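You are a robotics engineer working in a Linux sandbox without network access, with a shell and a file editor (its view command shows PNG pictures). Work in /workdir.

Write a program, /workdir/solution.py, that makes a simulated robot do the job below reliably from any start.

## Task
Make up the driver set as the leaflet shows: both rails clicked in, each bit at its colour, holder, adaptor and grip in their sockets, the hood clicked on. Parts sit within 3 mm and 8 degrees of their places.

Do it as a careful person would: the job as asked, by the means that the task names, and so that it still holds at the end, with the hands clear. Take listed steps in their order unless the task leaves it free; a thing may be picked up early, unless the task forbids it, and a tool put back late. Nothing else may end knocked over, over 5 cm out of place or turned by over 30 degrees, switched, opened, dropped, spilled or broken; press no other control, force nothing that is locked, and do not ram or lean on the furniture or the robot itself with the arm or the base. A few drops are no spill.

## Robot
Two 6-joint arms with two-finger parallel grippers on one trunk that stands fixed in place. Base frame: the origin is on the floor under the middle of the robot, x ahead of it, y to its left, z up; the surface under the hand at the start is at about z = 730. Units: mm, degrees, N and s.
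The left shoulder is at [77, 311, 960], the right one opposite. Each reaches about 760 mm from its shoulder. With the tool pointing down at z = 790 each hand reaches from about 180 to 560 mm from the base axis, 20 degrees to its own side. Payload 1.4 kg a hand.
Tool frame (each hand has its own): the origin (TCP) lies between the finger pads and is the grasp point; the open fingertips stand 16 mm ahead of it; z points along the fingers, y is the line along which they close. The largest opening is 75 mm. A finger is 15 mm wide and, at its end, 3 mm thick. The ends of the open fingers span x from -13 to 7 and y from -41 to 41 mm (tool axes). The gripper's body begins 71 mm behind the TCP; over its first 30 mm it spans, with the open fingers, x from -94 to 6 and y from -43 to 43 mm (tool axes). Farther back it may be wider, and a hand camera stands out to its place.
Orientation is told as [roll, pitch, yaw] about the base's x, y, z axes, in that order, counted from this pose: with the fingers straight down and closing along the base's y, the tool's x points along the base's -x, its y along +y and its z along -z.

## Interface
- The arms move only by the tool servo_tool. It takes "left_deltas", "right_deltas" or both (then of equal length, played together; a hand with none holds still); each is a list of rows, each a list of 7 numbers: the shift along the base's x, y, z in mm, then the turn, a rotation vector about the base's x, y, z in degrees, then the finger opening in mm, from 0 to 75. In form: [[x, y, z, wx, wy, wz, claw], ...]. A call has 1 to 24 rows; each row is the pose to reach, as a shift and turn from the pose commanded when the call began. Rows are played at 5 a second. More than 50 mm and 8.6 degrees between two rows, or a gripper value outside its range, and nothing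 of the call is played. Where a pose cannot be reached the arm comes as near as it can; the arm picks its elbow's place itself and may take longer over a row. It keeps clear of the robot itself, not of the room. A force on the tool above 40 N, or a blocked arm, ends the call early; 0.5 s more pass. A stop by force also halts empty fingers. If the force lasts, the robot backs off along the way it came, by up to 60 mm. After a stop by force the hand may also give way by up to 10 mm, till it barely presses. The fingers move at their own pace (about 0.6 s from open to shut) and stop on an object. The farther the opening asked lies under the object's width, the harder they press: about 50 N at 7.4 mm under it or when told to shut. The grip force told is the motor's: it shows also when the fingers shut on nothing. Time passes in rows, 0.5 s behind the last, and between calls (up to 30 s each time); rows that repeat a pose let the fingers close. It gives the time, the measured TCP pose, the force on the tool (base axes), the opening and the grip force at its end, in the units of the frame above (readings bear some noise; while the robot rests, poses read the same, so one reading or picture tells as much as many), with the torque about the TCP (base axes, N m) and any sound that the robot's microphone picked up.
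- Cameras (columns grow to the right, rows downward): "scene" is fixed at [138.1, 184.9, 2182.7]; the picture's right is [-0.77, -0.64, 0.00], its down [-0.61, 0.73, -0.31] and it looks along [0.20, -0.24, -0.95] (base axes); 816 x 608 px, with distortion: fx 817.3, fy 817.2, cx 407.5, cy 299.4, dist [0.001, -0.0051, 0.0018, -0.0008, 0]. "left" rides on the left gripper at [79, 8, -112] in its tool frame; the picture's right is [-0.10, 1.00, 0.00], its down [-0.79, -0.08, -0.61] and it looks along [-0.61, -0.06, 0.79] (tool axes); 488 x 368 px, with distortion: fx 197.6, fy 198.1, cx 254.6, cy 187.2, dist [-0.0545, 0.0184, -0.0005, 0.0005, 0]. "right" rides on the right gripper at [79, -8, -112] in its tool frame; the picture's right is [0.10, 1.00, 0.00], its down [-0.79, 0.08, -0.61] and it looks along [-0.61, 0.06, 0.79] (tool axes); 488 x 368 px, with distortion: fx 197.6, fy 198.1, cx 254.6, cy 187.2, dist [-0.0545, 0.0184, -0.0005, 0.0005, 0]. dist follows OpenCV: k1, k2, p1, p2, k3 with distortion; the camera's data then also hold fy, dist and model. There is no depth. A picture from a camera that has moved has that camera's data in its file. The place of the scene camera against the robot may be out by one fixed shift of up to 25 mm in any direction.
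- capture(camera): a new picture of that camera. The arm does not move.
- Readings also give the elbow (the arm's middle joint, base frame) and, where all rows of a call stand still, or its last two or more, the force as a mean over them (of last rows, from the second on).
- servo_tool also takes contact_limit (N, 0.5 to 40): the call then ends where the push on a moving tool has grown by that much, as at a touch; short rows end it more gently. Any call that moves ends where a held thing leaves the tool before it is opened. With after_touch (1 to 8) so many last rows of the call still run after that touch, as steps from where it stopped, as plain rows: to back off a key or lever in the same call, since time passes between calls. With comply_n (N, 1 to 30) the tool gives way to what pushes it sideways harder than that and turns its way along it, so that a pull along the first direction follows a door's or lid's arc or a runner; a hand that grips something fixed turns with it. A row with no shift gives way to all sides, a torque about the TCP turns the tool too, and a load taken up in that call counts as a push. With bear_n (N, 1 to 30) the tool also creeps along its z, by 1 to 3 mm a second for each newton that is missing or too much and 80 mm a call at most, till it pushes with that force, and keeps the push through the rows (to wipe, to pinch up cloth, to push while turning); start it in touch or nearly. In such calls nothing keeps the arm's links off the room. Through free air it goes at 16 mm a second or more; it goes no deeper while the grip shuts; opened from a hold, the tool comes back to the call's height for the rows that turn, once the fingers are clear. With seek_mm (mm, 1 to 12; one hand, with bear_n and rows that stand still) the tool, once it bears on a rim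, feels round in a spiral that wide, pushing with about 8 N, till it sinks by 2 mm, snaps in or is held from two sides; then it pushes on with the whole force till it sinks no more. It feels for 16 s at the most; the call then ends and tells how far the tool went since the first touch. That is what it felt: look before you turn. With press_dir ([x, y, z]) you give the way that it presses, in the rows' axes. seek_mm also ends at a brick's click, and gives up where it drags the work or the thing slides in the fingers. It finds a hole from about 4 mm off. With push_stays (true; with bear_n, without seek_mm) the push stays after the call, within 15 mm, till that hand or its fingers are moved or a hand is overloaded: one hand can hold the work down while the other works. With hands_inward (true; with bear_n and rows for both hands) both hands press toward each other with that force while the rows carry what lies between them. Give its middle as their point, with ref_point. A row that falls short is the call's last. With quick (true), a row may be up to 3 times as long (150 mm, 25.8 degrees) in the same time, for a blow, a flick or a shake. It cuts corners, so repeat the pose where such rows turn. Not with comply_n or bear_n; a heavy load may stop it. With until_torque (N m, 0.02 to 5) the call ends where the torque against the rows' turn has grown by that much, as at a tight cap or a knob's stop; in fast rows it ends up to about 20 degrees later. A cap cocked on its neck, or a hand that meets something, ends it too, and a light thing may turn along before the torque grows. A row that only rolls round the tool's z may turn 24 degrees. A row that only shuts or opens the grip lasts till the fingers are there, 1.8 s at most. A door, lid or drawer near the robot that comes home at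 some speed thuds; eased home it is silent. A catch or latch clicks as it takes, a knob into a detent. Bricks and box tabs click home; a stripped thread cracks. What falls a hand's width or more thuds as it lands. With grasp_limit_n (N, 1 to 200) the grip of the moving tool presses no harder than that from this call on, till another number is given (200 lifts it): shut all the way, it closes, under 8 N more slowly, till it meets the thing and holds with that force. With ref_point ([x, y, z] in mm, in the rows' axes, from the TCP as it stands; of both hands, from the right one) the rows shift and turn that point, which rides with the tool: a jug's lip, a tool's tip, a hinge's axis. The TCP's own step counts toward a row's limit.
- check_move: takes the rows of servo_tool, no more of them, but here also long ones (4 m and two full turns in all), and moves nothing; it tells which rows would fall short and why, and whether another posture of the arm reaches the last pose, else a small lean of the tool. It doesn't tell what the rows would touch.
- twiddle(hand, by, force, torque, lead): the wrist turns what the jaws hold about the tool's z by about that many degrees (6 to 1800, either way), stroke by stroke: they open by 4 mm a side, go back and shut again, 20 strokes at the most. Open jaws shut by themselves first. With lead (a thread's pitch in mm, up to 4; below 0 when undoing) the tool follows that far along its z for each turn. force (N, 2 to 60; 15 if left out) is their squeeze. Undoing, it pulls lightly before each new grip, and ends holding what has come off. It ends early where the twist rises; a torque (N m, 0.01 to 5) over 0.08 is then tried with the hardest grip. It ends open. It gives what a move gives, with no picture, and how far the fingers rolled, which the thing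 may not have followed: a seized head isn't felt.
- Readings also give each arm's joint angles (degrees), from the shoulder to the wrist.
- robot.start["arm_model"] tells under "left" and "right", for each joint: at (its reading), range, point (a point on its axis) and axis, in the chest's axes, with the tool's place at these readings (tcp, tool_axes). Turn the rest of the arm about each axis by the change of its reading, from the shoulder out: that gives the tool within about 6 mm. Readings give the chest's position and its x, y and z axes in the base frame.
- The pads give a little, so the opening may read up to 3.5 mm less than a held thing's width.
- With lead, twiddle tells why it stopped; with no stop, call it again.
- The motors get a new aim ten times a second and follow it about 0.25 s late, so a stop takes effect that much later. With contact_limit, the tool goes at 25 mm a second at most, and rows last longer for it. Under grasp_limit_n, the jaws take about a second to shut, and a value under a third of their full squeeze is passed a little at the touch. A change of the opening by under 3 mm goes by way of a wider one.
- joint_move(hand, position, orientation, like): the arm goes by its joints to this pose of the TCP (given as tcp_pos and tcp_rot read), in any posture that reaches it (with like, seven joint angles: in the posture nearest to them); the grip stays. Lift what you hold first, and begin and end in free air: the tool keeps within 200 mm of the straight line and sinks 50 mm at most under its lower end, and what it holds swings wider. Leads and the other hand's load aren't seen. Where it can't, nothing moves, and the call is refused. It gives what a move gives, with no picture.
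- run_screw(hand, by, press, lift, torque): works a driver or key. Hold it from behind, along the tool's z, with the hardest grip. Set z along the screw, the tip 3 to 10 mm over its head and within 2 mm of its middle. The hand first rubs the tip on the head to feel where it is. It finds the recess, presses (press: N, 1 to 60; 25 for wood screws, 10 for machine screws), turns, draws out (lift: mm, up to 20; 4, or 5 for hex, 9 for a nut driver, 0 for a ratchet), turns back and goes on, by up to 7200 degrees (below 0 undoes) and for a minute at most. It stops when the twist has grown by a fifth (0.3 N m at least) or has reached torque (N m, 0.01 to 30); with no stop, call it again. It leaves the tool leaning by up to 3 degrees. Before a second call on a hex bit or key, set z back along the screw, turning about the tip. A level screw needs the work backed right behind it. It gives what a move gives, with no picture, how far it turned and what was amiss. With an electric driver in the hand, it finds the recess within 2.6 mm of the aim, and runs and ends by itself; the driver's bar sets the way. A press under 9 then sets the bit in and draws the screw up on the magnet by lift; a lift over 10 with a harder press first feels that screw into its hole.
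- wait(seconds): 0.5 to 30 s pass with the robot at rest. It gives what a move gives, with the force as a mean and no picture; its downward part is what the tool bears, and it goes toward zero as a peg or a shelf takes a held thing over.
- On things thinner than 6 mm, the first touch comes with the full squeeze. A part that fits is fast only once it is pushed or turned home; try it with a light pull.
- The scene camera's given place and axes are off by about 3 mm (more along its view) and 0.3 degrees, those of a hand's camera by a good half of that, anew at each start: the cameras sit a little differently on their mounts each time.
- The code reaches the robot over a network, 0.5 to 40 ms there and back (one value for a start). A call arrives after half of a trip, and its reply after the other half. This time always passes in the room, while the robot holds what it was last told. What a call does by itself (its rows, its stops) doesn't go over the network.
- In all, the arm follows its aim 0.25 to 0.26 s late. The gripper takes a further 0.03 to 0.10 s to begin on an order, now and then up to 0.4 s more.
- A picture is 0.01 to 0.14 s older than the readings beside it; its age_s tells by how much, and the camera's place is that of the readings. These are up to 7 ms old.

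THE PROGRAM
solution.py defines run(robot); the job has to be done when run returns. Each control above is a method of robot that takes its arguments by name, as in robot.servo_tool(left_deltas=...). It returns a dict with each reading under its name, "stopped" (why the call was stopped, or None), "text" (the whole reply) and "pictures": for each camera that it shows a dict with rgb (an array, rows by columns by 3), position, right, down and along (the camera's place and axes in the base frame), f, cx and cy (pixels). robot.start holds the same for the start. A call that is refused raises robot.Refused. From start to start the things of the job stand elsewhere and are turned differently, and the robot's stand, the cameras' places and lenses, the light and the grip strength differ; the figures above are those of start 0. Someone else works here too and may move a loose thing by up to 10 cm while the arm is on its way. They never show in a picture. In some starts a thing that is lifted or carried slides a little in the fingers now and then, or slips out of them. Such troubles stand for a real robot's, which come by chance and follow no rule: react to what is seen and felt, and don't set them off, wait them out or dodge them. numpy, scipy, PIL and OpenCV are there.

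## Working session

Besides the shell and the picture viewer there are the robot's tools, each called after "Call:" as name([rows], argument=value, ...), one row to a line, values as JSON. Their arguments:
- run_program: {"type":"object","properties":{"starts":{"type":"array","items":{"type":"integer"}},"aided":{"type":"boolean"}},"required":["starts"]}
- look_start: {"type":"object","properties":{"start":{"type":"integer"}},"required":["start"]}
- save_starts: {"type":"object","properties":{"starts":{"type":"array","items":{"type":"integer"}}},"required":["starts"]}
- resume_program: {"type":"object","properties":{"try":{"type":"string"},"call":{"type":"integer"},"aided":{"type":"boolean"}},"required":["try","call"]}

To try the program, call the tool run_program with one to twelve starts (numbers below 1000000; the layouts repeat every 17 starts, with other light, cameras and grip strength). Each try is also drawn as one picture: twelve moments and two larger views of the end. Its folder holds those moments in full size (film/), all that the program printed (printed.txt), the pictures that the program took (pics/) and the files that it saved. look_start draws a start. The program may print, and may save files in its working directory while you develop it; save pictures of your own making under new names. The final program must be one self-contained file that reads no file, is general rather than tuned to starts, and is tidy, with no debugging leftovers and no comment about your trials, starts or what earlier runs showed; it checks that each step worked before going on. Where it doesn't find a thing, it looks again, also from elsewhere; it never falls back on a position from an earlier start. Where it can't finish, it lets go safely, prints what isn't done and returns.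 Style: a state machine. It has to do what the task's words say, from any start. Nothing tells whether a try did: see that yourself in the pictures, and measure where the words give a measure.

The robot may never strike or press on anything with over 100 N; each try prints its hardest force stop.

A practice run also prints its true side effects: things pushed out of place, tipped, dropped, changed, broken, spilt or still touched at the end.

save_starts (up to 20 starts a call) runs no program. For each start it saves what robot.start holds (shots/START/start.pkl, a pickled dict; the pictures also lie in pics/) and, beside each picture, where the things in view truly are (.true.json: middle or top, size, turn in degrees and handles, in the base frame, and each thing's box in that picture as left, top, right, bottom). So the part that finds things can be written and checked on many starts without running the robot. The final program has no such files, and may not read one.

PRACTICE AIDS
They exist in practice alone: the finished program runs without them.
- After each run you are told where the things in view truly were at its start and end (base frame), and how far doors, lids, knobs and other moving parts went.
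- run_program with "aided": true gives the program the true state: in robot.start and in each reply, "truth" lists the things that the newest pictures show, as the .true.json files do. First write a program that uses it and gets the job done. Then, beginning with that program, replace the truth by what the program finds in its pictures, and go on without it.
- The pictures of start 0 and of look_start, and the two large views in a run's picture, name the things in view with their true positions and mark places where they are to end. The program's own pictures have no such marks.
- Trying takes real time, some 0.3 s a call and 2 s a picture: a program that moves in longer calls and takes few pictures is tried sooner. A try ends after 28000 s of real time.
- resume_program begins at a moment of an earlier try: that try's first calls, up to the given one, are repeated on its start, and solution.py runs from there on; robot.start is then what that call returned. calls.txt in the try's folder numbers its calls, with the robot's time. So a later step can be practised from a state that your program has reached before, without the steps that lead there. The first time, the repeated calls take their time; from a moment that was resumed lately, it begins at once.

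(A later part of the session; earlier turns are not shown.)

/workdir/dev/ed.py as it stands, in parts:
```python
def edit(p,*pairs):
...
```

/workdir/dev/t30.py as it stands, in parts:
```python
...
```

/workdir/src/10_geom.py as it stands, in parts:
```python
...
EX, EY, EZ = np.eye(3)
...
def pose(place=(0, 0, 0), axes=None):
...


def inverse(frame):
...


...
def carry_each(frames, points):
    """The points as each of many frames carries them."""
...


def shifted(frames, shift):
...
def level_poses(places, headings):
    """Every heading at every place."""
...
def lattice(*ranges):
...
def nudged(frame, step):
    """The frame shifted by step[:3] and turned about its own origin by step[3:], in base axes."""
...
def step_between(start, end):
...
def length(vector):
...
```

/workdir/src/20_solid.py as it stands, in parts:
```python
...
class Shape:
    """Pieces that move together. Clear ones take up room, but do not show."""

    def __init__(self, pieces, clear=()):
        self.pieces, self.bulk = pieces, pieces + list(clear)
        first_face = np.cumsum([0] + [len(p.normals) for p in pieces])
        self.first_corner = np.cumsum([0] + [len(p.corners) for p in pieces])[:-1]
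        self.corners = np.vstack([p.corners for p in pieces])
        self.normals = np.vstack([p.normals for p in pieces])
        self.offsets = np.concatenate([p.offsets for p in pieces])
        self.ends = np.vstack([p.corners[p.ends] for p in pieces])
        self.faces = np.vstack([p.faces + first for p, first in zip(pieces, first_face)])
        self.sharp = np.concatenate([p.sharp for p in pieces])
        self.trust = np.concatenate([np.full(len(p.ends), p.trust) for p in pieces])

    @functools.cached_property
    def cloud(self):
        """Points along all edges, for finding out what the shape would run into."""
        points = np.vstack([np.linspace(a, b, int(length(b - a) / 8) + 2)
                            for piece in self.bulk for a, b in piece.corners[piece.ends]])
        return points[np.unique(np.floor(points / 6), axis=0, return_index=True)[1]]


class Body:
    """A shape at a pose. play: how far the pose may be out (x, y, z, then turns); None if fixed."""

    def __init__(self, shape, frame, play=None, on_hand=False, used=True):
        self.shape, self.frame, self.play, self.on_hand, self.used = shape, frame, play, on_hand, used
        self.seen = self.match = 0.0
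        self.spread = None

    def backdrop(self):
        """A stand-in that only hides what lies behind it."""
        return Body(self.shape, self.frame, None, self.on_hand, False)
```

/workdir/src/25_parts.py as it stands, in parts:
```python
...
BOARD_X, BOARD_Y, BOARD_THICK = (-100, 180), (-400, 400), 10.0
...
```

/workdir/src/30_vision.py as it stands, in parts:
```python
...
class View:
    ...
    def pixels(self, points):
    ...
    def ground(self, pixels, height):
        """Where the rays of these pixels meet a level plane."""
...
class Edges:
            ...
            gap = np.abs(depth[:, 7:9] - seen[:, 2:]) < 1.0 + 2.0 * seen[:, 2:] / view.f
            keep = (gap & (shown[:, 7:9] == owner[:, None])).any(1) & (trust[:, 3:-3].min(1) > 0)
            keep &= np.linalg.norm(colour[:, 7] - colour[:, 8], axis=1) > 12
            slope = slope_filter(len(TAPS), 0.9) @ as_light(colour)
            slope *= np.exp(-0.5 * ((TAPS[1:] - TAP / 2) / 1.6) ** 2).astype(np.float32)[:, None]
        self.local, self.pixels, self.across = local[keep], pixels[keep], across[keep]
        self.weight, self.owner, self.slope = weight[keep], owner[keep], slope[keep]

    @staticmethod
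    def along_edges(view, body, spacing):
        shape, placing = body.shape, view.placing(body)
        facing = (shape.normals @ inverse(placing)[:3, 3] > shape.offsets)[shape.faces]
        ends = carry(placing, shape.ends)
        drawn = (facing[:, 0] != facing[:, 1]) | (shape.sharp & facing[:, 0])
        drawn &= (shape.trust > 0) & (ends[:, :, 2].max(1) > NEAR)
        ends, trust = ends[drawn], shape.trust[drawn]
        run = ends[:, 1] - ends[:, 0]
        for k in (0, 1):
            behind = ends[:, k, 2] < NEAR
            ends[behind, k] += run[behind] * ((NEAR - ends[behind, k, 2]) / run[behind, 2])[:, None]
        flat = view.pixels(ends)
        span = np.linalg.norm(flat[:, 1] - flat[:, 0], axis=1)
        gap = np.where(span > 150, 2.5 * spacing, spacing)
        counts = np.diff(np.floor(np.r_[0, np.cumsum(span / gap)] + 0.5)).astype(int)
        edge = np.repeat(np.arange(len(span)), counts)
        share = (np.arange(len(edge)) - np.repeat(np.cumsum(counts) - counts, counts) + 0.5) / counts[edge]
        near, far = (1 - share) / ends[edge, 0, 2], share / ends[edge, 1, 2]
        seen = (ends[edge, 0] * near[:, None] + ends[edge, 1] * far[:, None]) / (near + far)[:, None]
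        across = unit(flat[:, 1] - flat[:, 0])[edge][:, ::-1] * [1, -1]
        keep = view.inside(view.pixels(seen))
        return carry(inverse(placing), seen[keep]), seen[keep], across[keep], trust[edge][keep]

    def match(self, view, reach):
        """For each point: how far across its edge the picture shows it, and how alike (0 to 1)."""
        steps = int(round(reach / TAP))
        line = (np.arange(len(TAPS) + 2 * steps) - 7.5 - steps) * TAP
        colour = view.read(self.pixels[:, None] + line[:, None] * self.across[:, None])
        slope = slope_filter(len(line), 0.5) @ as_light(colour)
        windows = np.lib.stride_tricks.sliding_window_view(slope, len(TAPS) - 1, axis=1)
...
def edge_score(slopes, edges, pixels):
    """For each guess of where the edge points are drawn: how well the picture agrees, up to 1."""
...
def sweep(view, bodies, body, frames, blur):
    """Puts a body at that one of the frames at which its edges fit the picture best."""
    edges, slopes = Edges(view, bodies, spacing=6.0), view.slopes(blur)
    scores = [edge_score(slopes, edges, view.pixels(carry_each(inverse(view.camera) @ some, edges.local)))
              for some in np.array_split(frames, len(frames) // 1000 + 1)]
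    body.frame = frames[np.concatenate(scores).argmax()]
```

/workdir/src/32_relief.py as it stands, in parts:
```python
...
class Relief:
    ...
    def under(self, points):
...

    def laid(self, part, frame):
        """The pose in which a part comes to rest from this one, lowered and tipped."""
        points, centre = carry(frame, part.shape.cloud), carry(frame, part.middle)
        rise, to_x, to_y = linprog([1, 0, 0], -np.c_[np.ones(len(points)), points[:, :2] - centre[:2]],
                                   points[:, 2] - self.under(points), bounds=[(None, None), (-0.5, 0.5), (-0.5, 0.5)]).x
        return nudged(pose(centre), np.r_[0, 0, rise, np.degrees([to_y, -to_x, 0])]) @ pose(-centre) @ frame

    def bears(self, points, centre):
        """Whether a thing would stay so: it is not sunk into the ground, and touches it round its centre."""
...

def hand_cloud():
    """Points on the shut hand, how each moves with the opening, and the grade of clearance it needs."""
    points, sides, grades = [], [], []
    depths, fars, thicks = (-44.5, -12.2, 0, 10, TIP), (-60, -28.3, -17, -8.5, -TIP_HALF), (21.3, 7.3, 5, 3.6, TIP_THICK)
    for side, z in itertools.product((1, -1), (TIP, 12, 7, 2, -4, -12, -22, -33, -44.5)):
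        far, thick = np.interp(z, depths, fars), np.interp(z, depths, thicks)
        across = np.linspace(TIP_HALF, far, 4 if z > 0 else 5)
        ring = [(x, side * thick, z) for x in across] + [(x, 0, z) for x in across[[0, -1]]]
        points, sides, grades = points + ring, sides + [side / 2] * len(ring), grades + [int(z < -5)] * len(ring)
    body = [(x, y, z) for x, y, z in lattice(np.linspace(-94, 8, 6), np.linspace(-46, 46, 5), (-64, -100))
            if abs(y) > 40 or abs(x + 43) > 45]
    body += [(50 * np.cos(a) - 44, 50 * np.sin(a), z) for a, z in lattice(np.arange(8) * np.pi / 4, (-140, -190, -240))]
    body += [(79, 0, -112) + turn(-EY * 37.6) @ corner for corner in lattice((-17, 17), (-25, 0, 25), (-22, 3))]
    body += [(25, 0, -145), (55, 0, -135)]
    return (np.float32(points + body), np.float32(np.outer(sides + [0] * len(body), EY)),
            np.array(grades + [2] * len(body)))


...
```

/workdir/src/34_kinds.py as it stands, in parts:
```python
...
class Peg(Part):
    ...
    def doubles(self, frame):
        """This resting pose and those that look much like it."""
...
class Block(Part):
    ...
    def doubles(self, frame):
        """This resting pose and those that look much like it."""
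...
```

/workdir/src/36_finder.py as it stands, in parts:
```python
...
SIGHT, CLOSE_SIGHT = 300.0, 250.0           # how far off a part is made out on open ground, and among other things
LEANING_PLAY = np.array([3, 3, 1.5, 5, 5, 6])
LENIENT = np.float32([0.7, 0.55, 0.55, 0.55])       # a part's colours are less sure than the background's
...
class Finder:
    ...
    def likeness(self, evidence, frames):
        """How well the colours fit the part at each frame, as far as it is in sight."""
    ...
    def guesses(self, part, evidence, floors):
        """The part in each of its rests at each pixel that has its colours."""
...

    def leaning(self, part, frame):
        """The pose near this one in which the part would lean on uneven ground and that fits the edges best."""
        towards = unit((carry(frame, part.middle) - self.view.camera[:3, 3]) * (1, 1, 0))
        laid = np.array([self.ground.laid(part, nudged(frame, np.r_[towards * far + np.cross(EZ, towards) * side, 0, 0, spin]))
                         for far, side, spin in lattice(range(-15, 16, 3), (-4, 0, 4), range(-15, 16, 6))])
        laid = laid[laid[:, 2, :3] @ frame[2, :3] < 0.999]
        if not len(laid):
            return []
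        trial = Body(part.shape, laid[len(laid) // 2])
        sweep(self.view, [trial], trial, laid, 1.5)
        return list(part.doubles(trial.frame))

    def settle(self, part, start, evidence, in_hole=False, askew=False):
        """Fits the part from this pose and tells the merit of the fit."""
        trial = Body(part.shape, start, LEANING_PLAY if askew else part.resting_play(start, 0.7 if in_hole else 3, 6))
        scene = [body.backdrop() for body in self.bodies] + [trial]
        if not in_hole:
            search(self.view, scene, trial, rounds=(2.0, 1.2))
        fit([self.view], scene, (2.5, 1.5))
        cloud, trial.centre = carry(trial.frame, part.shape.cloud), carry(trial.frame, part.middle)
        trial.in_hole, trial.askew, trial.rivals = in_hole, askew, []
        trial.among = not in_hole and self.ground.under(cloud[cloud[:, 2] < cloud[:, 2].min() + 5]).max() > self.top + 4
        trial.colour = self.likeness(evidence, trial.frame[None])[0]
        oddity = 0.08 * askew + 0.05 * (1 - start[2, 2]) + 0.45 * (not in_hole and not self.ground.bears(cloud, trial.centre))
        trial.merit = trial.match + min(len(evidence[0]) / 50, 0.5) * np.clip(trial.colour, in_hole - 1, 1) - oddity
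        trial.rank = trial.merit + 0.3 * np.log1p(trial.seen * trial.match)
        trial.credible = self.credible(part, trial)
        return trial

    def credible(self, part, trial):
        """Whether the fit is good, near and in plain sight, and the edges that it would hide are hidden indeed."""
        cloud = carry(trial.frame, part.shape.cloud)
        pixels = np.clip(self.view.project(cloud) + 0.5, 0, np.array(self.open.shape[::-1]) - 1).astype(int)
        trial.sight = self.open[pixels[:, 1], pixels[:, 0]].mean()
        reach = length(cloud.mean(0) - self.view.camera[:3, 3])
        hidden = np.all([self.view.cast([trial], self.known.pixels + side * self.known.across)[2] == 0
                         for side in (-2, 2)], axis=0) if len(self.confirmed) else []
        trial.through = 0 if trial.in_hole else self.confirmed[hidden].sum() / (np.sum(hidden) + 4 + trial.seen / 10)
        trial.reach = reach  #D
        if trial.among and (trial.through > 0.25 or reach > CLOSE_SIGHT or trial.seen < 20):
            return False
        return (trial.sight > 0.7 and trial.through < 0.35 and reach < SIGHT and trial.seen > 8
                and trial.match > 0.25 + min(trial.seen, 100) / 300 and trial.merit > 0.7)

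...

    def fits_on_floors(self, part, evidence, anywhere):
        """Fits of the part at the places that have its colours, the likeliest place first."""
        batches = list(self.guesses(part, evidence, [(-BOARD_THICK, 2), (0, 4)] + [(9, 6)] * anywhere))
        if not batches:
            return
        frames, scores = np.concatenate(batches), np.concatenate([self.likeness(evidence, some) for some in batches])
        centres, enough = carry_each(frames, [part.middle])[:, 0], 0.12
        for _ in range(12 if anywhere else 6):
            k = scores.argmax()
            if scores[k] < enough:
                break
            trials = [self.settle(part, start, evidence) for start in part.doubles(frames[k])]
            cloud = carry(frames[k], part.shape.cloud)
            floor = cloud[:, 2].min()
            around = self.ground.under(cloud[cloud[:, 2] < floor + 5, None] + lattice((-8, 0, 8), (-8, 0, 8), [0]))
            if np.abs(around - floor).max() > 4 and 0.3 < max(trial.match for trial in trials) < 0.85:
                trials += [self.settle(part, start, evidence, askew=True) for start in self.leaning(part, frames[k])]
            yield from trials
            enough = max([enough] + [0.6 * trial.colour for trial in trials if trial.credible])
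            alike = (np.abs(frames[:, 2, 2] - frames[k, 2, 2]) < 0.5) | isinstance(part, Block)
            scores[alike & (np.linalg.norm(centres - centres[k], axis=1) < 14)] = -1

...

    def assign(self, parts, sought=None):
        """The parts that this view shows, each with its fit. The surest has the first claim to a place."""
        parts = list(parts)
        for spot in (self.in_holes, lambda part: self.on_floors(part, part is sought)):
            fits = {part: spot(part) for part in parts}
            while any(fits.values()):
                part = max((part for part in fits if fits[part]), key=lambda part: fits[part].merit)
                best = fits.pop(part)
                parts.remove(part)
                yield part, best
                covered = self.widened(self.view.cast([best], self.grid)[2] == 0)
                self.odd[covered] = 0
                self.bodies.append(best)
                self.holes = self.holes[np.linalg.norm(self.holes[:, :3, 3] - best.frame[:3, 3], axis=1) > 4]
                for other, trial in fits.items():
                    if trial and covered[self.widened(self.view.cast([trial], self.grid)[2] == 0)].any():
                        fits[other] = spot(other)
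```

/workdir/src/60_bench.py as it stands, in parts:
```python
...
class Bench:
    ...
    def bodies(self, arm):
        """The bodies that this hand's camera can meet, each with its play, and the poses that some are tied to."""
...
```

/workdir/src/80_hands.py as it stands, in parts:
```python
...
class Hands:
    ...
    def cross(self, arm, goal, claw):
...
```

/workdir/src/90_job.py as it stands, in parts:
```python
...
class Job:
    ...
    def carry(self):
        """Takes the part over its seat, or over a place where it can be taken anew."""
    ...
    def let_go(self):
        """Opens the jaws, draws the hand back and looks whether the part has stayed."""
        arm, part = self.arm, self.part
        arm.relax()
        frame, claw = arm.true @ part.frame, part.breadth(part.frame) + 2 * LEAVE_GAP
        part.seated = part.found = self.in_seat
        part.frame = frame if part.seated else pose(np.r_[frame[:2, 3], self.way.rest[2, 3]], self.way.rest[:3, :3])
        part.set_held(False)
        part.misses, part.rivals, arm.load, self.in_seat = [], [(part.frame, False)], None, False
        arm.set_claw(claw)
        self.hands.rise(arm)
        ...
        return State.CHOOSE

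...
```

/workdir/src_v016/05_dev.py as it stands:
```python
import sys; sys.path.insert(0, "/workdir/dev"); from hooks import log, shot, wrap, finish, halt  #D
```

```bash
cd /workdir/dev && export OMP_NUM_THREADS=1 OPENBLAS_NUM_THREADS=1; cat > /tmp/e11.py <<'E'
import sys; sys.path.insert(0,'/workdir/dev')
from ed import edit
edit('20_solid.py',
 (("    @functools.cached_property\n    def cloud","\n\nclass Body"),
'''    def edge_points(self, spacing):
        points = np.vstack([np.linspace(a, b, int(length(b - a) / spacing) + 2)
                            for piece in self.bulk for a, b in piece.corners[piece.ends]])
        return points[np.unique(np.floor(points / (0.75 * spacing)), axis=0, return_index=True)[1]]

    @functools.cached_property
    def cloud(self):
        """Points for finding out what the shape would run into."""
        return self.edge_points(8.0)

    @functools.cached_property
    def skin(self):
        """Closer points, for finding out how it would lie."""
        return self.edge_points(2.0)
'''))
edit('32_relief.py',
 (("    def laid(self","\n\ndef hand_cloud"),
'''    def laid(self, part, frame):
        """The pose in which a part comes to rest from this one, lowered and tipped."""
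        points, centre = carry(frame, part.shape.skin), carry(frame, part.middle)
        points = points[points[:, 2] < min(centre[2], points[:, 2].min() + 12)]
        rise, to_x, to_y = linprog([1, 0, 0], -np.c_[np.ones(len(points)), points[:, :2] - centre[:2]],
                                   points[:, 2] - self.under(points), bounds=[(None, None), (-0.5, 0.5), (-0.5, 0.5)]).x
        return nudged(pose(centre), np.r_[0, 0, rise, np.degrees([to_y, -to_x, 0])]) @ pose(-centre) @ frame
'''))
edit('30_vision.py',
 ('''    """Puts a body at that one of the frames at which its edges fit the picture best."""''','''    """Puts a body at that one of the frames at which its edges fit the picture best, and tells how well."""'''),
 ('''    scores = [edge_score(slopes, edges, view.pixels(carry_each(inverse(view.camera) @ some, edges.local)))
              for some in np.array_split(frames, len(frames) // 1000 + 1)]
    body.frame = frames[np.concatenate(scores).argmax()]
''','''    if not len(edges.local):
        return 0.0
    scores = np.concatenate([edge_score(slopes, edges, view.pixels(carry_each(inverse(view.camera) @ some, edges.local)))
                             for some in np.array_split(frames, len(frames) // 1000 + 1)])
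    body.frame = frames[scores.argmax()]
    return scores.max()
'''))
edit('36_finder.py',
 (("    def leaning","    def settle"),
'''    @staticmethod
    def around(part, frame, count, shift, spin):
        """Poses spread evenly about this one: shifted on the floor and, if that shows, turned."""
        centre = carry(frame, part.middle)
        steps = (2 * qmc.Halton(3, scramble=False).random(count) - 1) * (shift, shift, spin * (np.ptp(part.rests[0][1]) > 0
                                                                                         or frame[2, 2] < 0.9))
        turns = pose(centre) @ level_poses([(0, 0, 0)], steps[:, 2]) @ pose(-centre)
        return shifted(turns @ frame, steps * (1, 1, 0))

    def leaning(self, part, frame):
        """The poses near this one in which the part would lean on uneven ground and that fit the edges best."""
        trial = Body(part.shape, frame)
        for count, shift, spin in ((110, 13, 14), (50, 4, 5)):
            level = nudged(trial.frame, np.r_[0, 0, 0, np.degrees(np.cross(trial.frame[:3, :3] @ frame[2, :3], EZ))])
            laid = np.array([self.ground.laid(part, some) for some in self.around(part, level, count, shift, spin)])
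            laid = laid[laid[:, 2, :3] @ frame[2, :3] < 0.999]
            if not len(laid):
                return []
            trial.frame = laid[len(laid) // 2]
            sweep(self.view, [trial], trial, laid, 1.5)
        return part.doubles(trial.frame)

'''),
 ('''        oddity = 0.08 * askew + 0.05 * (1 - start[2, 2]) + 0.45 * (not in_hole and not self.ground.bears(cloud, trial.centre))
''','''        drop = 0 if in_hole else np.abs(carry(self.ground.laid(part, trial.frame), part.shape.cloud) - cloud)[:, 2].mean()
        oddity = 0.08 * askew + 0.05 * (1 - start[2, 2]) + np.clip((drop - 1.5) / 10, 0, 0.45)
'''),
 ("LEANING_PLAY = np.array([3, 3, 1.5, 5, 5, 6])","LEANING_PLAY = np.array([2, 2, 1, 3, 3, 3])"),
 ("trial.sight > 0.7 and trial.through < 0.35 and reach","trial.sight > 0.7 and (trial.through < 0.35 or trial.match > 0.8) and reach"),
 (("    def fits_on_floors","    def assign"),
'''    def candidates(self, part, evidence, anywhere):
        """Poses at the places that have the part's colours, with a score for colours and edges."""
        batches = list(self.guesses(part, evidence, [(-BOARD_THICK, 2), (0, 4)] + [(9, 6)] * anywhere))
        if not batches:
            return
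        frames, scores = np.concatenate(batches), np.concatenate([self.likeness(evidence, some) for some in batches])
        centres, others = carry_each(frames, [part.middle])[:, 0], [body.backdrop() for body in self.bodies[:2]]
        for _ in range(50 if anywhere else 20):
            k = scores.argmax()
            if scores[k] < 0.12:
                break
            trial = Body(part.shape, frames[k])
            edges = sweep(self.view, others + [trial], trial, self.around(part, frames[k], 300, 7, 12), 1.5)
            yield edges + 0.25 * min(self.likeness(evidence, trial.frame[None])[0], 1), trial.frame
            alike = (np.abs(frames[:, 2, 2] - frames[k, 2, 2]) < 0.5) | isinstance(part, Block)
            scores[alike & (np.linalg.norm(centres - centres[k], axis=1) < 14)] = -1

    def fits_on_floors(self, part, evidence, anywhere):
        """Fits from the best candidates; near uneven ground also askew."""
        ranked = sorted(self.candidates(part, evidence, anywhere), key=lambda pair: -pair[0])
        for score, frame in ranked[:6 if anywhere else 3]:
            if score < 0.6 * ranked[0][0]:
                break
            trials = [self.settle(part, start, evidence) for start in part.doubles(frame)]
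            cloud = carry(frame, part.shape.cloud)
            floor = cloud[:, 2].min()
            around = self.ground.under(cloud[cloud[:, 2] < floor + 5, None] + lattice((-8, 0, 8), (-8, 0, 8), [0]))
            if np.abs(around - floor).max() > 4 and 0.3 < max(trial.match for trial in trials) < 0.85:
                trials += [self.settle(part, start, evidence, askew=True) for start in self.leaning(part, frame)]
            yield from trials

    def on_floors(self, part, anywhere=False):
        """The best fit of a part on the table or the board, or also on what stands there.
        Its rivals, the poses that fit nearly as well, are tried first in the next view, each with its handicap."""
        if part.racked and not anywhere:
            return None
        evidence = self.evidence(part)
        trials = [self.settle(part, frame, evidence, askew=askew) for frame, askew, _ in part.rivals]
        for trial, (*_, handicap) in zip(trials, part.rivals):
            trial.rank += (0.6 - handicap) / 2
        if not any(trial.credible and trial.match > 0.68 for trial in trials):
            trials += self.fits_on_floors(part, evidence, anywhere)
        trials.sort(key=lambda trial: -trial.rank)
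        best = next((trial for trial in trials if trial.credible and (anywhere or not trial.among)), None)
        near = [trial for trial in trials if best and length(trial.centre - best.centre) < 30]
        if not near or near[0] is not best:
            return None
        for trial in near:
            if trial.rank > best.rank - 0.6 and len(best.rivals) < 8 and all(
                    length(step_between(trial.frame, rival[0])) > 8 for rival in best.rivals):
                best.rivals.append((trial.frame, trial.askew, best.rank - trial.rank))
        return best

'''))
edit('90_job.py',("[(part.frame, False)]","[(part.frame, False, 0)]"))
E
python3 /tmp/e11.py; python3 t30.py rail '["020_start8:134","020_start8:136","020_start8:150","020_start8:152","020_start8:122","020_start8:124"]' keep > /tmp/a.txt & python3 t30.py rail '["020_start8:10","020_start8:122","020_start8:150","14:25","4:17","15:25","15:13"]'; wait; cat /tmp/a.txt
```

```text
020_start8:10 | [135. -37.   7.] e1 up[ 0. -0.  1.] c1.37 m0.81  r1 | [190.  65.   2.] e15 up[ 0.6 -0.   0.8] c1.34 m0.79 A r8 4.0s
020_start8:122 | [191.  51.   0.] e15 up[0.6 0.  0.8] c0.81 m0.62 A r4 3.4s
020_start8:150 | [191.  55.   1.] e13 up[ 0.8 -0.1 -0.6] c0.96 m0.83 A r8 7.3s
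14:25 | [ 71. -27.   7.] e0 up[ 0. -0.  1.] c1.29 m0.84  r5 6.8s
4:17 | [ 169. -143.    7.] e0 up[-0. -0.  1.] c1.01 m0.87  r7 5.7s
15:25 | [189. -36.   4.] e10 up[-0.5 -0.  -0.9] c1.20 m0.59 A r8 7.1s
15:13 | [173.  66.   7.] e0 up[ 0. -0.  1.] c0.99 m0.89  r5 8.4s
020_start8:134 | [190.  53.   2.] e14 up[ 0.8 -0.1 -0.6] c0.96 m0.82 A r8 7.5s
020_start8:136 | [199.  58.  -2.] e4 up[ 1. -0. -0.] c0.59 m0.68  r8 5.9s
020_start8:150 | [191.  55.   1.] e13 up[ 0.8 -0.1 -0.6] c0.96 m0.83 A r8 5.9s
020_start8:152 | [201.  60.  -2.] e2 up[ 1. -0. -0.] c0.57 m0.73  r2 1.4s
020_start8:122 | [204.  59.  -2.] e1 up[ 1. -0. -0.] c0.48 m0.73  r2 0.8s
020_start8:124 | [203.  58.  -2.] e1 up[ 1. -0. -0.] c0.53 m0.70  r2 2.7s
```

```bash
cd /workdir; wc -l src/*.py; cat build.py; cat dev/limit.txt; ls dev | head -100; ls
```

```text
     1 src/05_dev.py
    94 src/10_geom.py
   104 src/20_solid.py
   116 src/25_parts.py
   298 src/30_vision.py
    99 src/32_relief.py
   180 src/34_kinds.py
   236 src/36_finder.py
    82 src/40_chain.py
   249 src/50_arm.py
   201 src/60_bench.py
   128 src/70_plan.py
    89 src/80_hands.py
   327 src/90_job.py
  2204 total
import glob,sys
text=''.join(open(f).read() for f in sorted(glob.glob('/workdir/src/*.py')))
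if 'final' in sys.argv: text=''.join(l for l in text.splitlines(True) if not l.rstrip().endswith('#D'))
open('/workdir/solution.py','w').write(text);compile(text,'solution.py','exec');print(len(text.splitlines()),'lines')
dict(setbacks=6,calls=1500,real=2100)
__pycache__
arm_old.py
base0.py
bundle.py
calls.py
chain_old.py
ds.py
ed.py
fake.py
hooks.py
kin.py
lib.py
limit.txt
mont.py
ov.py
plot.py
pmodel.py
rig.py
show.py
show.sh
t1.py
t10.py
t11.py
t12.py
t13.py
t14.py
t15.py
t16.py
t17.py
t18.py
t19.py
t2.py
t20.py
t21.py
t22.py
t23.py
t24.py
t25.py
t26.py
t27.py
t28.py
t29.py
t3.py
t30.py
t31.py
t32.py
t33.py
t34.py
t35.py
t36.py
t37.py
t38.py
t4.py
t5.py
t6.py
t7.py
t8.py
t9.py
top.py
x2.py
x3.py
x4.py
xarm.py
build.py
dev
pics
runs
shots
solution.py
src
src_v016
start0
v
```

```bash
cd /workdir; cat src/00*.py src/05_dev.py src/10_geom.py src/20_solid.py src/25_parts.py
```

```text
import sys; sys.path.insert(0, "/workdir/dev"); from hooks import log, shot, wrap, finish, halt  #D
import collections
import copy
import enum
import functools
import itertools

import cv2
import numpy as np
from scipy.linalg import block_diag
from scipy.optimize import linprog
from scipy.spatial.transform import Rotation
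from scipy.stats import qmc

# ---------------------------------------------------------------------------------------------
# Geometry. Poses are 4 x 4 matrices; lengths are in mm and angles in degrees.
# ---------------------------------------------------------------------------------------------

EX, EY, EZ = np.eye(3)
TOOL_DOWN = np.diag([-1.0, 1.0, -1.0])


def turn(vector):
    return cv2.Rodrigues(np.radians(np.asarray(vector, float)))[0]


def turn_of(matrix):
    return np.degrees(Rotation.from_matrix(matrix).as_rotvec())


def pose(place=(0, 0, 0), axes=None):
    out = np.eye(4)
    out[:3, 3] = place
    if axes is not None:
        out[:3, :3] = axes
    return out


def inverse(frame):
    return pose(-frame[:3, :3].T @ frame[:3, 3], frame[:3, :3].T)


def carry(frame, points):
    return np.asarray(points, float) @ frame[:3, :3].T + frame[:3, 3]


def carry_each(frames, points):
    """The points as each of many frames carries them."""
    return np.float32(points) @ np.float32(frames[:, :3, :3]).swapaxes(1, 2) + np.float32(frames[:, None, :3, 3])


def shifted(frames, shift):
    out = np.array(frames)
    out[..., :3, 3] += shift
    return out


def level_poses(places, headings):
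    """Every heading at every place."""
    turns = np.array([pose(axes=turn(EZ * heading)) for heading in headings])
    return shifted(np.tile(turns, (len(places), 1, 1)), np.repeat(places, len(turns), axis=0))


def lattice(*ranges):
    return np.stack(np.meshgrid(*ranges, indexing="ij"), -1).reshape(-1, len(ranges)).astype(float)


def nudged(frame, step):
    """The frame shifted by step[:3] and turned about its own origin by step[3:], in base axes."""
    return pose(frame[:3, 3] + step[:3], turn(step[3:]) @ frame[:3, :3])


def step_between(start, end):
    return np.r_[end[:3, 3] - start[:3, 3], turn_of(end[:3, :3] @ start[:3, :3].T)]


def length(vector):
    return float(np.linalg.norm(vector))


def unit(vector):
    return vector / np.maximum(np.linalg.norm(vector, axis=-1, keepdims=True), 1e-9)


def azimuth(vector):
    return float(np.degrees(np.arctan2(vector[1], vector[0])))


def angle_between(a, b):
    return float(np.degrees(np.arccos(np.clip(unit(a) @ unit(b), -1, 1))))


def tool_axes(heading, lean, roll=0.0):
    """A tool that leans forward along the heading and is then rolled about its fingers."""
    return turn(EZ * heading) @ turn(-EY * lean) @ turn(EZ * roll) @ TOOL_DOWN


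# ---------------------------------------------------------------------------------------------
# Solid models: everything is made of convex pieces of one colour each.
# ---------------------------------------------------------------------------------------------

class Piece:
    """A convex solid between two rings of corners, with the colours that its faces show upward and sideways.
    The edges of a piece of trust 0 are not used."""

    def __init__(self, low, high, colour, side=None, trust=1.0):
        low, high = np.asarray(low, float), np.asarray(high, float)
        count = len(low)
        self.corners = np.vstack([low, high])
        self.trust = trust
        here, ahead = np.arange(count), np.roll(np.arange(count), -1)
        walls = np.cross(high[ahead] - low, high - low[ahead])
        caps = [np.cross(ring - ring.mean(0), ring[ahead] - ring.mean(0)).sum(0) for ring in (low, high)]
        normals = unit(np.vstack([walls, caps]))
        centres = np.vstack([(low + high + low[ahead] + high[ahead]) / 4, low.mean(0), high.mean(0)])
        outward = np.sign(np.sum(normals * (centres - self.corners.mean(0)), axis=1))
        self.normals = normals * outward[:, None]
        self.offsets = np.sum(self.normals * centres, axis=1)
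        self.colours = np.array([colour if side is None else side, colour], float)
        self.ends = np.vstack([np.c_[here, ahead], np.c_[here, ahead] + count, np.c_[ahead, ahead + count]])
        self.faces = np.vstack([np.c_[here, np.full(count, count)], np.c_[here, np.full(count, count + 1)],
                                np.c_[here, ahead]])
        self.sharp = np.r_[np.ones(2 * count, bool), np.full(count, count < 9)]

    def samples(self):
        """Points well inside, the more the larger the piece looks."""
        low, high = self.corners.min(0), self.corners.max(0)
        rim = np.minimum(1.6, (high - low) / 2.1)
        points = low + rim + (high - low - 2 * rim) * qmc.Halton(3, scramble=False).random(120)[1:]
        inside = (points @ self.normals.T < self.offsets - 0.8 * np.abs(self.normals) @ rim).all(1)
        return points[inside][:int(min(np.prod(np.sort(high - low)[1:]) / 14, 40))]


def box(x, y, z, colour, side=None, trust=1.0):
    ring = np.array([(x[0], y[0]), (x[1], y[0]), (x[1], y[1]), (x[0], y[1])], float)
    return Piece(np.c_[ring, [z[0]] * 4], np.c_[ring, [z[1]] * 4], colour, side, trust)


def rod(width, z, colour, side=None, at=(0, 0), trust=1.0):
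    """An upright cylinder, or a cone if two widths are given."""
    angles = np.arange(16) * np.pi / 8
    ring = np.c_[np.cos(angles), np.sin(angles)] * 0.5064
    low, high = (np.c_[ring * w + at, [h] * 16] for w, h in zip(np.broadcast_to(width, 2), z))
    return Piece(low, high, colour, side, trust)


def hexagon(flats, z, colour, side=None, at=(0, 0), trust=1.0, corner=0.0):
    """An upright hexagonal prism with a corner in the given direction."""
    angles = np.radians(np.arange(6) * 60 + corner)
    ring = np.c_[np.cos(angles), np.sin(angles)] * flats / np.sqrt(3) + at
    return Piece(np.c_[ring, [z[0]] * 6], np.c_[ring, [z[1]] * 6], colour, side, trust)


def about(middle, size):
    return middle - size / 2, middle + size / 2


class Shape:
    """Pieces that move together. Clear ones take up room, but do not show."""

    def __init__(self, pieces, clear=()):
        self.pieces, self.bulk = pieces, pieces + list(clear)
        first_face = np.cumsum([0] + [len(p.normals) for p in pieces])
        self.first_corner = np.cumsum([0] + [len(p.corners) for p in pieces])[:-1]
        self.corners = np.vstack([p.corners for p in pieces])
        self.normals = np.vstack([p.normals for p in pieces])
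        self.offsets = np.concatenate([p.offsets for p in pieces])
        self.ends = np.vstack([p.corners[p.ends] for p in pieces])
        self.faces = np.vstack([p.faces + first for p, first in zip(pieces, first_face)])
        self.sharp = np.concatenate([p.sharp for p in pieces])
        self.trust = np.concatenate([np.full(len(p.ends), p.trust) for p in pieces])

    def edge_points(self, spacing):
        points = np.vstack([np.linspace(a, b, int(length(b - a) / spacing) + 2)
                            for piece in self.bulk for a, b in piece.corners[piece.ends]])
        return points[np.unique(np.floor(points / (0.75 * spacing)), axis=0, return_index=True)[1]]

    def cloud(self):
        """Points for finding out what the shape would run into."""
        return self.edge_points(8.0)

    def skin(self):
        """Closer points, for finding out how it would lie."""
        return self.edge_points(2.0)


class Body:
    """A shape at a pose. play: how far the pose may be out (x, y, z, then turns); None if fixed."""

    def __init__(self, shape, frame, play=None, on_hand=False, used=True):
        self.shape, self.frame, self.play, self.on_hand, self.used = shape, frame, play, on_hand, used
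        self.seen = self.match = 0.0
        self.spread = None

    def backdrop(self):
        """A stand-in that only hides what lies behind it."""
        return Body(self.shape, self.frame, None, self.on_hand, False)


# ---------------------------------------------------------------------------------------------
# The things of the job. The board's and the case's origin is under the middle of the case, with
# the colour patches toward +x; a part's origin is the middle of its foot.
# ---------------------------------------------------------------------------------------------

WOOD, BROWN, BROWN_SIDE = (175, 145, 95), (120, 85, 54), (70, 43, 21)
TEAL, TEAL_SIDE, DARK, STEEL = (25, 41, 42), (15, 24, 22), (18, 17, 16), (42, 34, 26)
UNKNOWN = (78, 100, 92)                     # taken for whatever no model covers: the table's colour
COLOURS = {"red": ((171, 38, 38), (110, 17, 12)), "orange": ((219, 110, 45), (142, 58, 14)),       # top, side
           "yellow": ((224, 188, 36), (158, 120, 14)), "green": ((45, 108, 45), (39, 86, 32)),
           "blue": ((34, 68, 135), (27, 46, 90)), "purple": ((83, 49, 115), (52, 27, 63)),
           "pink": ((215, 126, 143), (155, 80, 90)), "white": ((225, 222, 205), (180, 172, 150))}
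BIT_PLACES = dict(zip(COLOURS, (80.0, 58.0, 36.0, 14.0, -14.0, -36.0, -58.0, -80.0)))
RACK_HOLES = [(x, y) for x in (-20, 40) for y in (180, 220, 260, 300)]
STAND_HOLES = [(-35, -180), (-35, -235)]
BOARD_X, BOARD_Y, BOARD_THICK = (-100, 180), (-400, 400), 10.0
PLATE, RAIL_X, SOCKET_X, LIP_X = 5.9, 7.0, -16.5, -5.0


def spot(width, height, at=(0, 0), trust=1.0):
    """A round hole, as it looks from above."""
    return rod(width, (height, height + 0.05), DARK, None, at, trust)


def board_shape():
    pieces = [box(BOARD_X, BOARD_Y, (-BOARD_THICK, 0), WOOD, (120, 90, 50), 0.5),
              box(about(-87, 14), about(333.5, 107), (0, 0.05), (205, 200, 190)),
              box(about(-35, 28), about(-207.5, 105), (0, 13.9), BROWN, BROWN_SIDE)]
    pieces += [box(about(x, 28), about(240, 170), (0, 13.9), BROWN, BROWN_SIDE) for x in (-20, 40)]
    pieces += [spot(8.5, 13.9, at) for at in RACK_HOLES + STAND_HOLES]
    for a, b in itertools.product((1, -1), repeat=2):
        pieces += [box(sorted((a * 50, a * 25)), sorted((b * 113, b * 105)), (0, 3.2), BROWN, BROWN_SIDE),
                   box(sorted((a * 50, a * 42)), sorted((b * 113, b * 88)), (0, 3.2), BROWN, BROWN_SIDE)]
    return Shape(pieces)


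def case_shape():
    pieces = [box(about(0, 82), about(0, 208), (0, PLATE), TEAL, TEAL_SIDE)]
    pieces += [box(about(34.1, 13.2), about(y, 17.3), (PLATE, PLATE + 0.05), COLOURS[name][0])
               for name, y in BIT_PLACES.items()]
    for y, top, side in ((60, (170, 170, 170), (35, 50, 52)), (0, (160, 135, 45), (35, 42, 20))):
        at = (SOCKET_X, y)
        pieces += [rod(15, (PLATE, 17.9), side, None, at, 0), rod(15, (17.9, 18.9), top, side, at),
                   hexagon(7, (18.9, 18.95), DARK, None, at)]
    at, top, side = (SOCKET_X, -60.1), (190, 90, 55), (120, 50, 28)
    pieces += [rod(25.3, (PLATE, 15.5), top, side, at, 0.3), rod(25.3, (15.5, 17.5), top, side, at),
               rod(21.2, (17.5, 17.55), (95, 38, 20), None, at)]
    walls = [((-32, -30), (-97.5, 97.5), 12.1), ((20, 22), (-97.5, 97.5), 12.1), ((-32, 22), (95.5, 97.5), 12.1),
             ((-32, 22), (-97.5, -95.5), 12.1), ((-3.4, -1.4), (-93, 93), 11), ((15.4, 17.4), (-93, 93), 11)]
    pieces += [box(x, y, (PLATE, top), TEAL, (19, 36, 41), 0.3) for x, y, top in walls]
    return Shape(pieces)


def rail_shape():
    holes = [hexagon(8, (14, 14.05), (25, 25, 27), None, (x, 0), corner=30) for x in (-33, -11, 11, 33)]
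    return Shape([box(about(0, 88), about(0, 16), (0, 14), (98, 101, 101), (56, 53, 48))] + holes)


def bit_shape(colours):
    return Shape([rod(6.9, (0, 23), STEEL, trust=0.6), rod(11.9, (23, 37.7), *colours),
                  rod((6.6, 4.5), (37.7, 49.5), (75, 68, 58), trust=0.1)])


def held_bit_shape(colours):
    """Between the fingers its top is in shade and its shank mirrors the board."""
    return Shape([rod(6.9, (0, 23), (88, 78, 62), trust=0.4), rod(11.9, (23, 37.7), (42, 38, 38), colours[1]),
                  rod((6.6, 4.5), (37.7, 49.5), DARK, trust=0.3)])


def holder_shape():
    """Its body mirrors what is around it; the shank and the hole in its top show best."""
    return Shape([rod(6.9, (0, 22), (50, 38, 24)), rod(12, (22, 53), (127, 105, 73), trust=0.15),
                  rod(12, (53, 54), (225, 220, 205), (127, 105, 73), trust=0.4), spot(7.2, 54, trust=1.5)])


def adaptor_shape():
    return Shape([rod(7, (0, 21.7), (98, 62, 12)), rod(12.8, (21.7, 34.9), (160, 130, 45), (105, 69, 13)),
                  rod(7.2, (34.9, 45), (180, 155, 65), (103, 66, 11), trust=0.4)])


def grip_shape():
    orange = (125, 51, 23)
    return Shape([rod((17, 20.3), (0, 5), orange), rod(20.3, (5, 13), orange), rod(20.6, (13, 25), (18, 16, 15)),
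                  rod(20.3, (25, 28), orange), rod((20.3, 14.5), (28, 37), orange),
                  rod(10.9, (37, 50), (150, 165, 185), (55, 60, 58)), spot(7, 50)])


def hood_shape():
    """The clear walls hardly show; its red rim and its label do."""
    red, rim = (150, 70, 50), (0, 1.7)
    return Shape([box((-101, 101), (-29.7, -27.7), rim, red), box((-101, 101), (27.7, 29.7), rim, red),
                  box((-101, -99), (-29.7, 29.7), rim, red), box((99, 101), (-29.7, 29.7), rim, red),
                  box(about(0, 61), about(0, 16.4), (60.1, 60.2), (52, 72, 76))],
                 [box(about(x, 25), about(0, 58), (0, 60), DARK) for x in np.arange(-87.5, 88, 25)])


def leaflet_shape():
    """The sloping sheet; its origin is the middle of its lower edge."""
    sheet, stand = (Piece(*([(x, y, z) for x, z in ((0, 0), (148, 261), (149, 261), (back, 0))] for y in (-212, 212)),
                          (215, 210, 195)) for back in (1, 149))
    return Shape([sheet], [stand])


def finger_shape(opening):
    """The fingers as the hand's camera sees them, and a mask over the gripper's body."""
    grey = (52, 52, 54)
    pieces = [box((-100, 12), (-75, 75), (-135, -44), grey, None, 0)]
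    for s in (1, -1):
        rings = [[(near, s * (opening / 2 + inner), z), (near, s * (opening / 2 + outer), z),
                  (far, s * (opening / 2 + outer), z), (far, s * (opening / 2 + inner), z)]
                 for z, near, far, inner, outer in ((14.1, 7.6, -4.3, -0.4, 2.5), (-12.2, 7.3, -28.3, 0.2, 7.3),
                                                    (-44.5, 6.7, -60, 1.0, 21.3))]
        pieces += [Piece(rings[0], rings[1], grey), Piece(rings[1], rings[2], grey)]
    return Shape(pieces)cat: 'src/00*.py': No such file or directory
```

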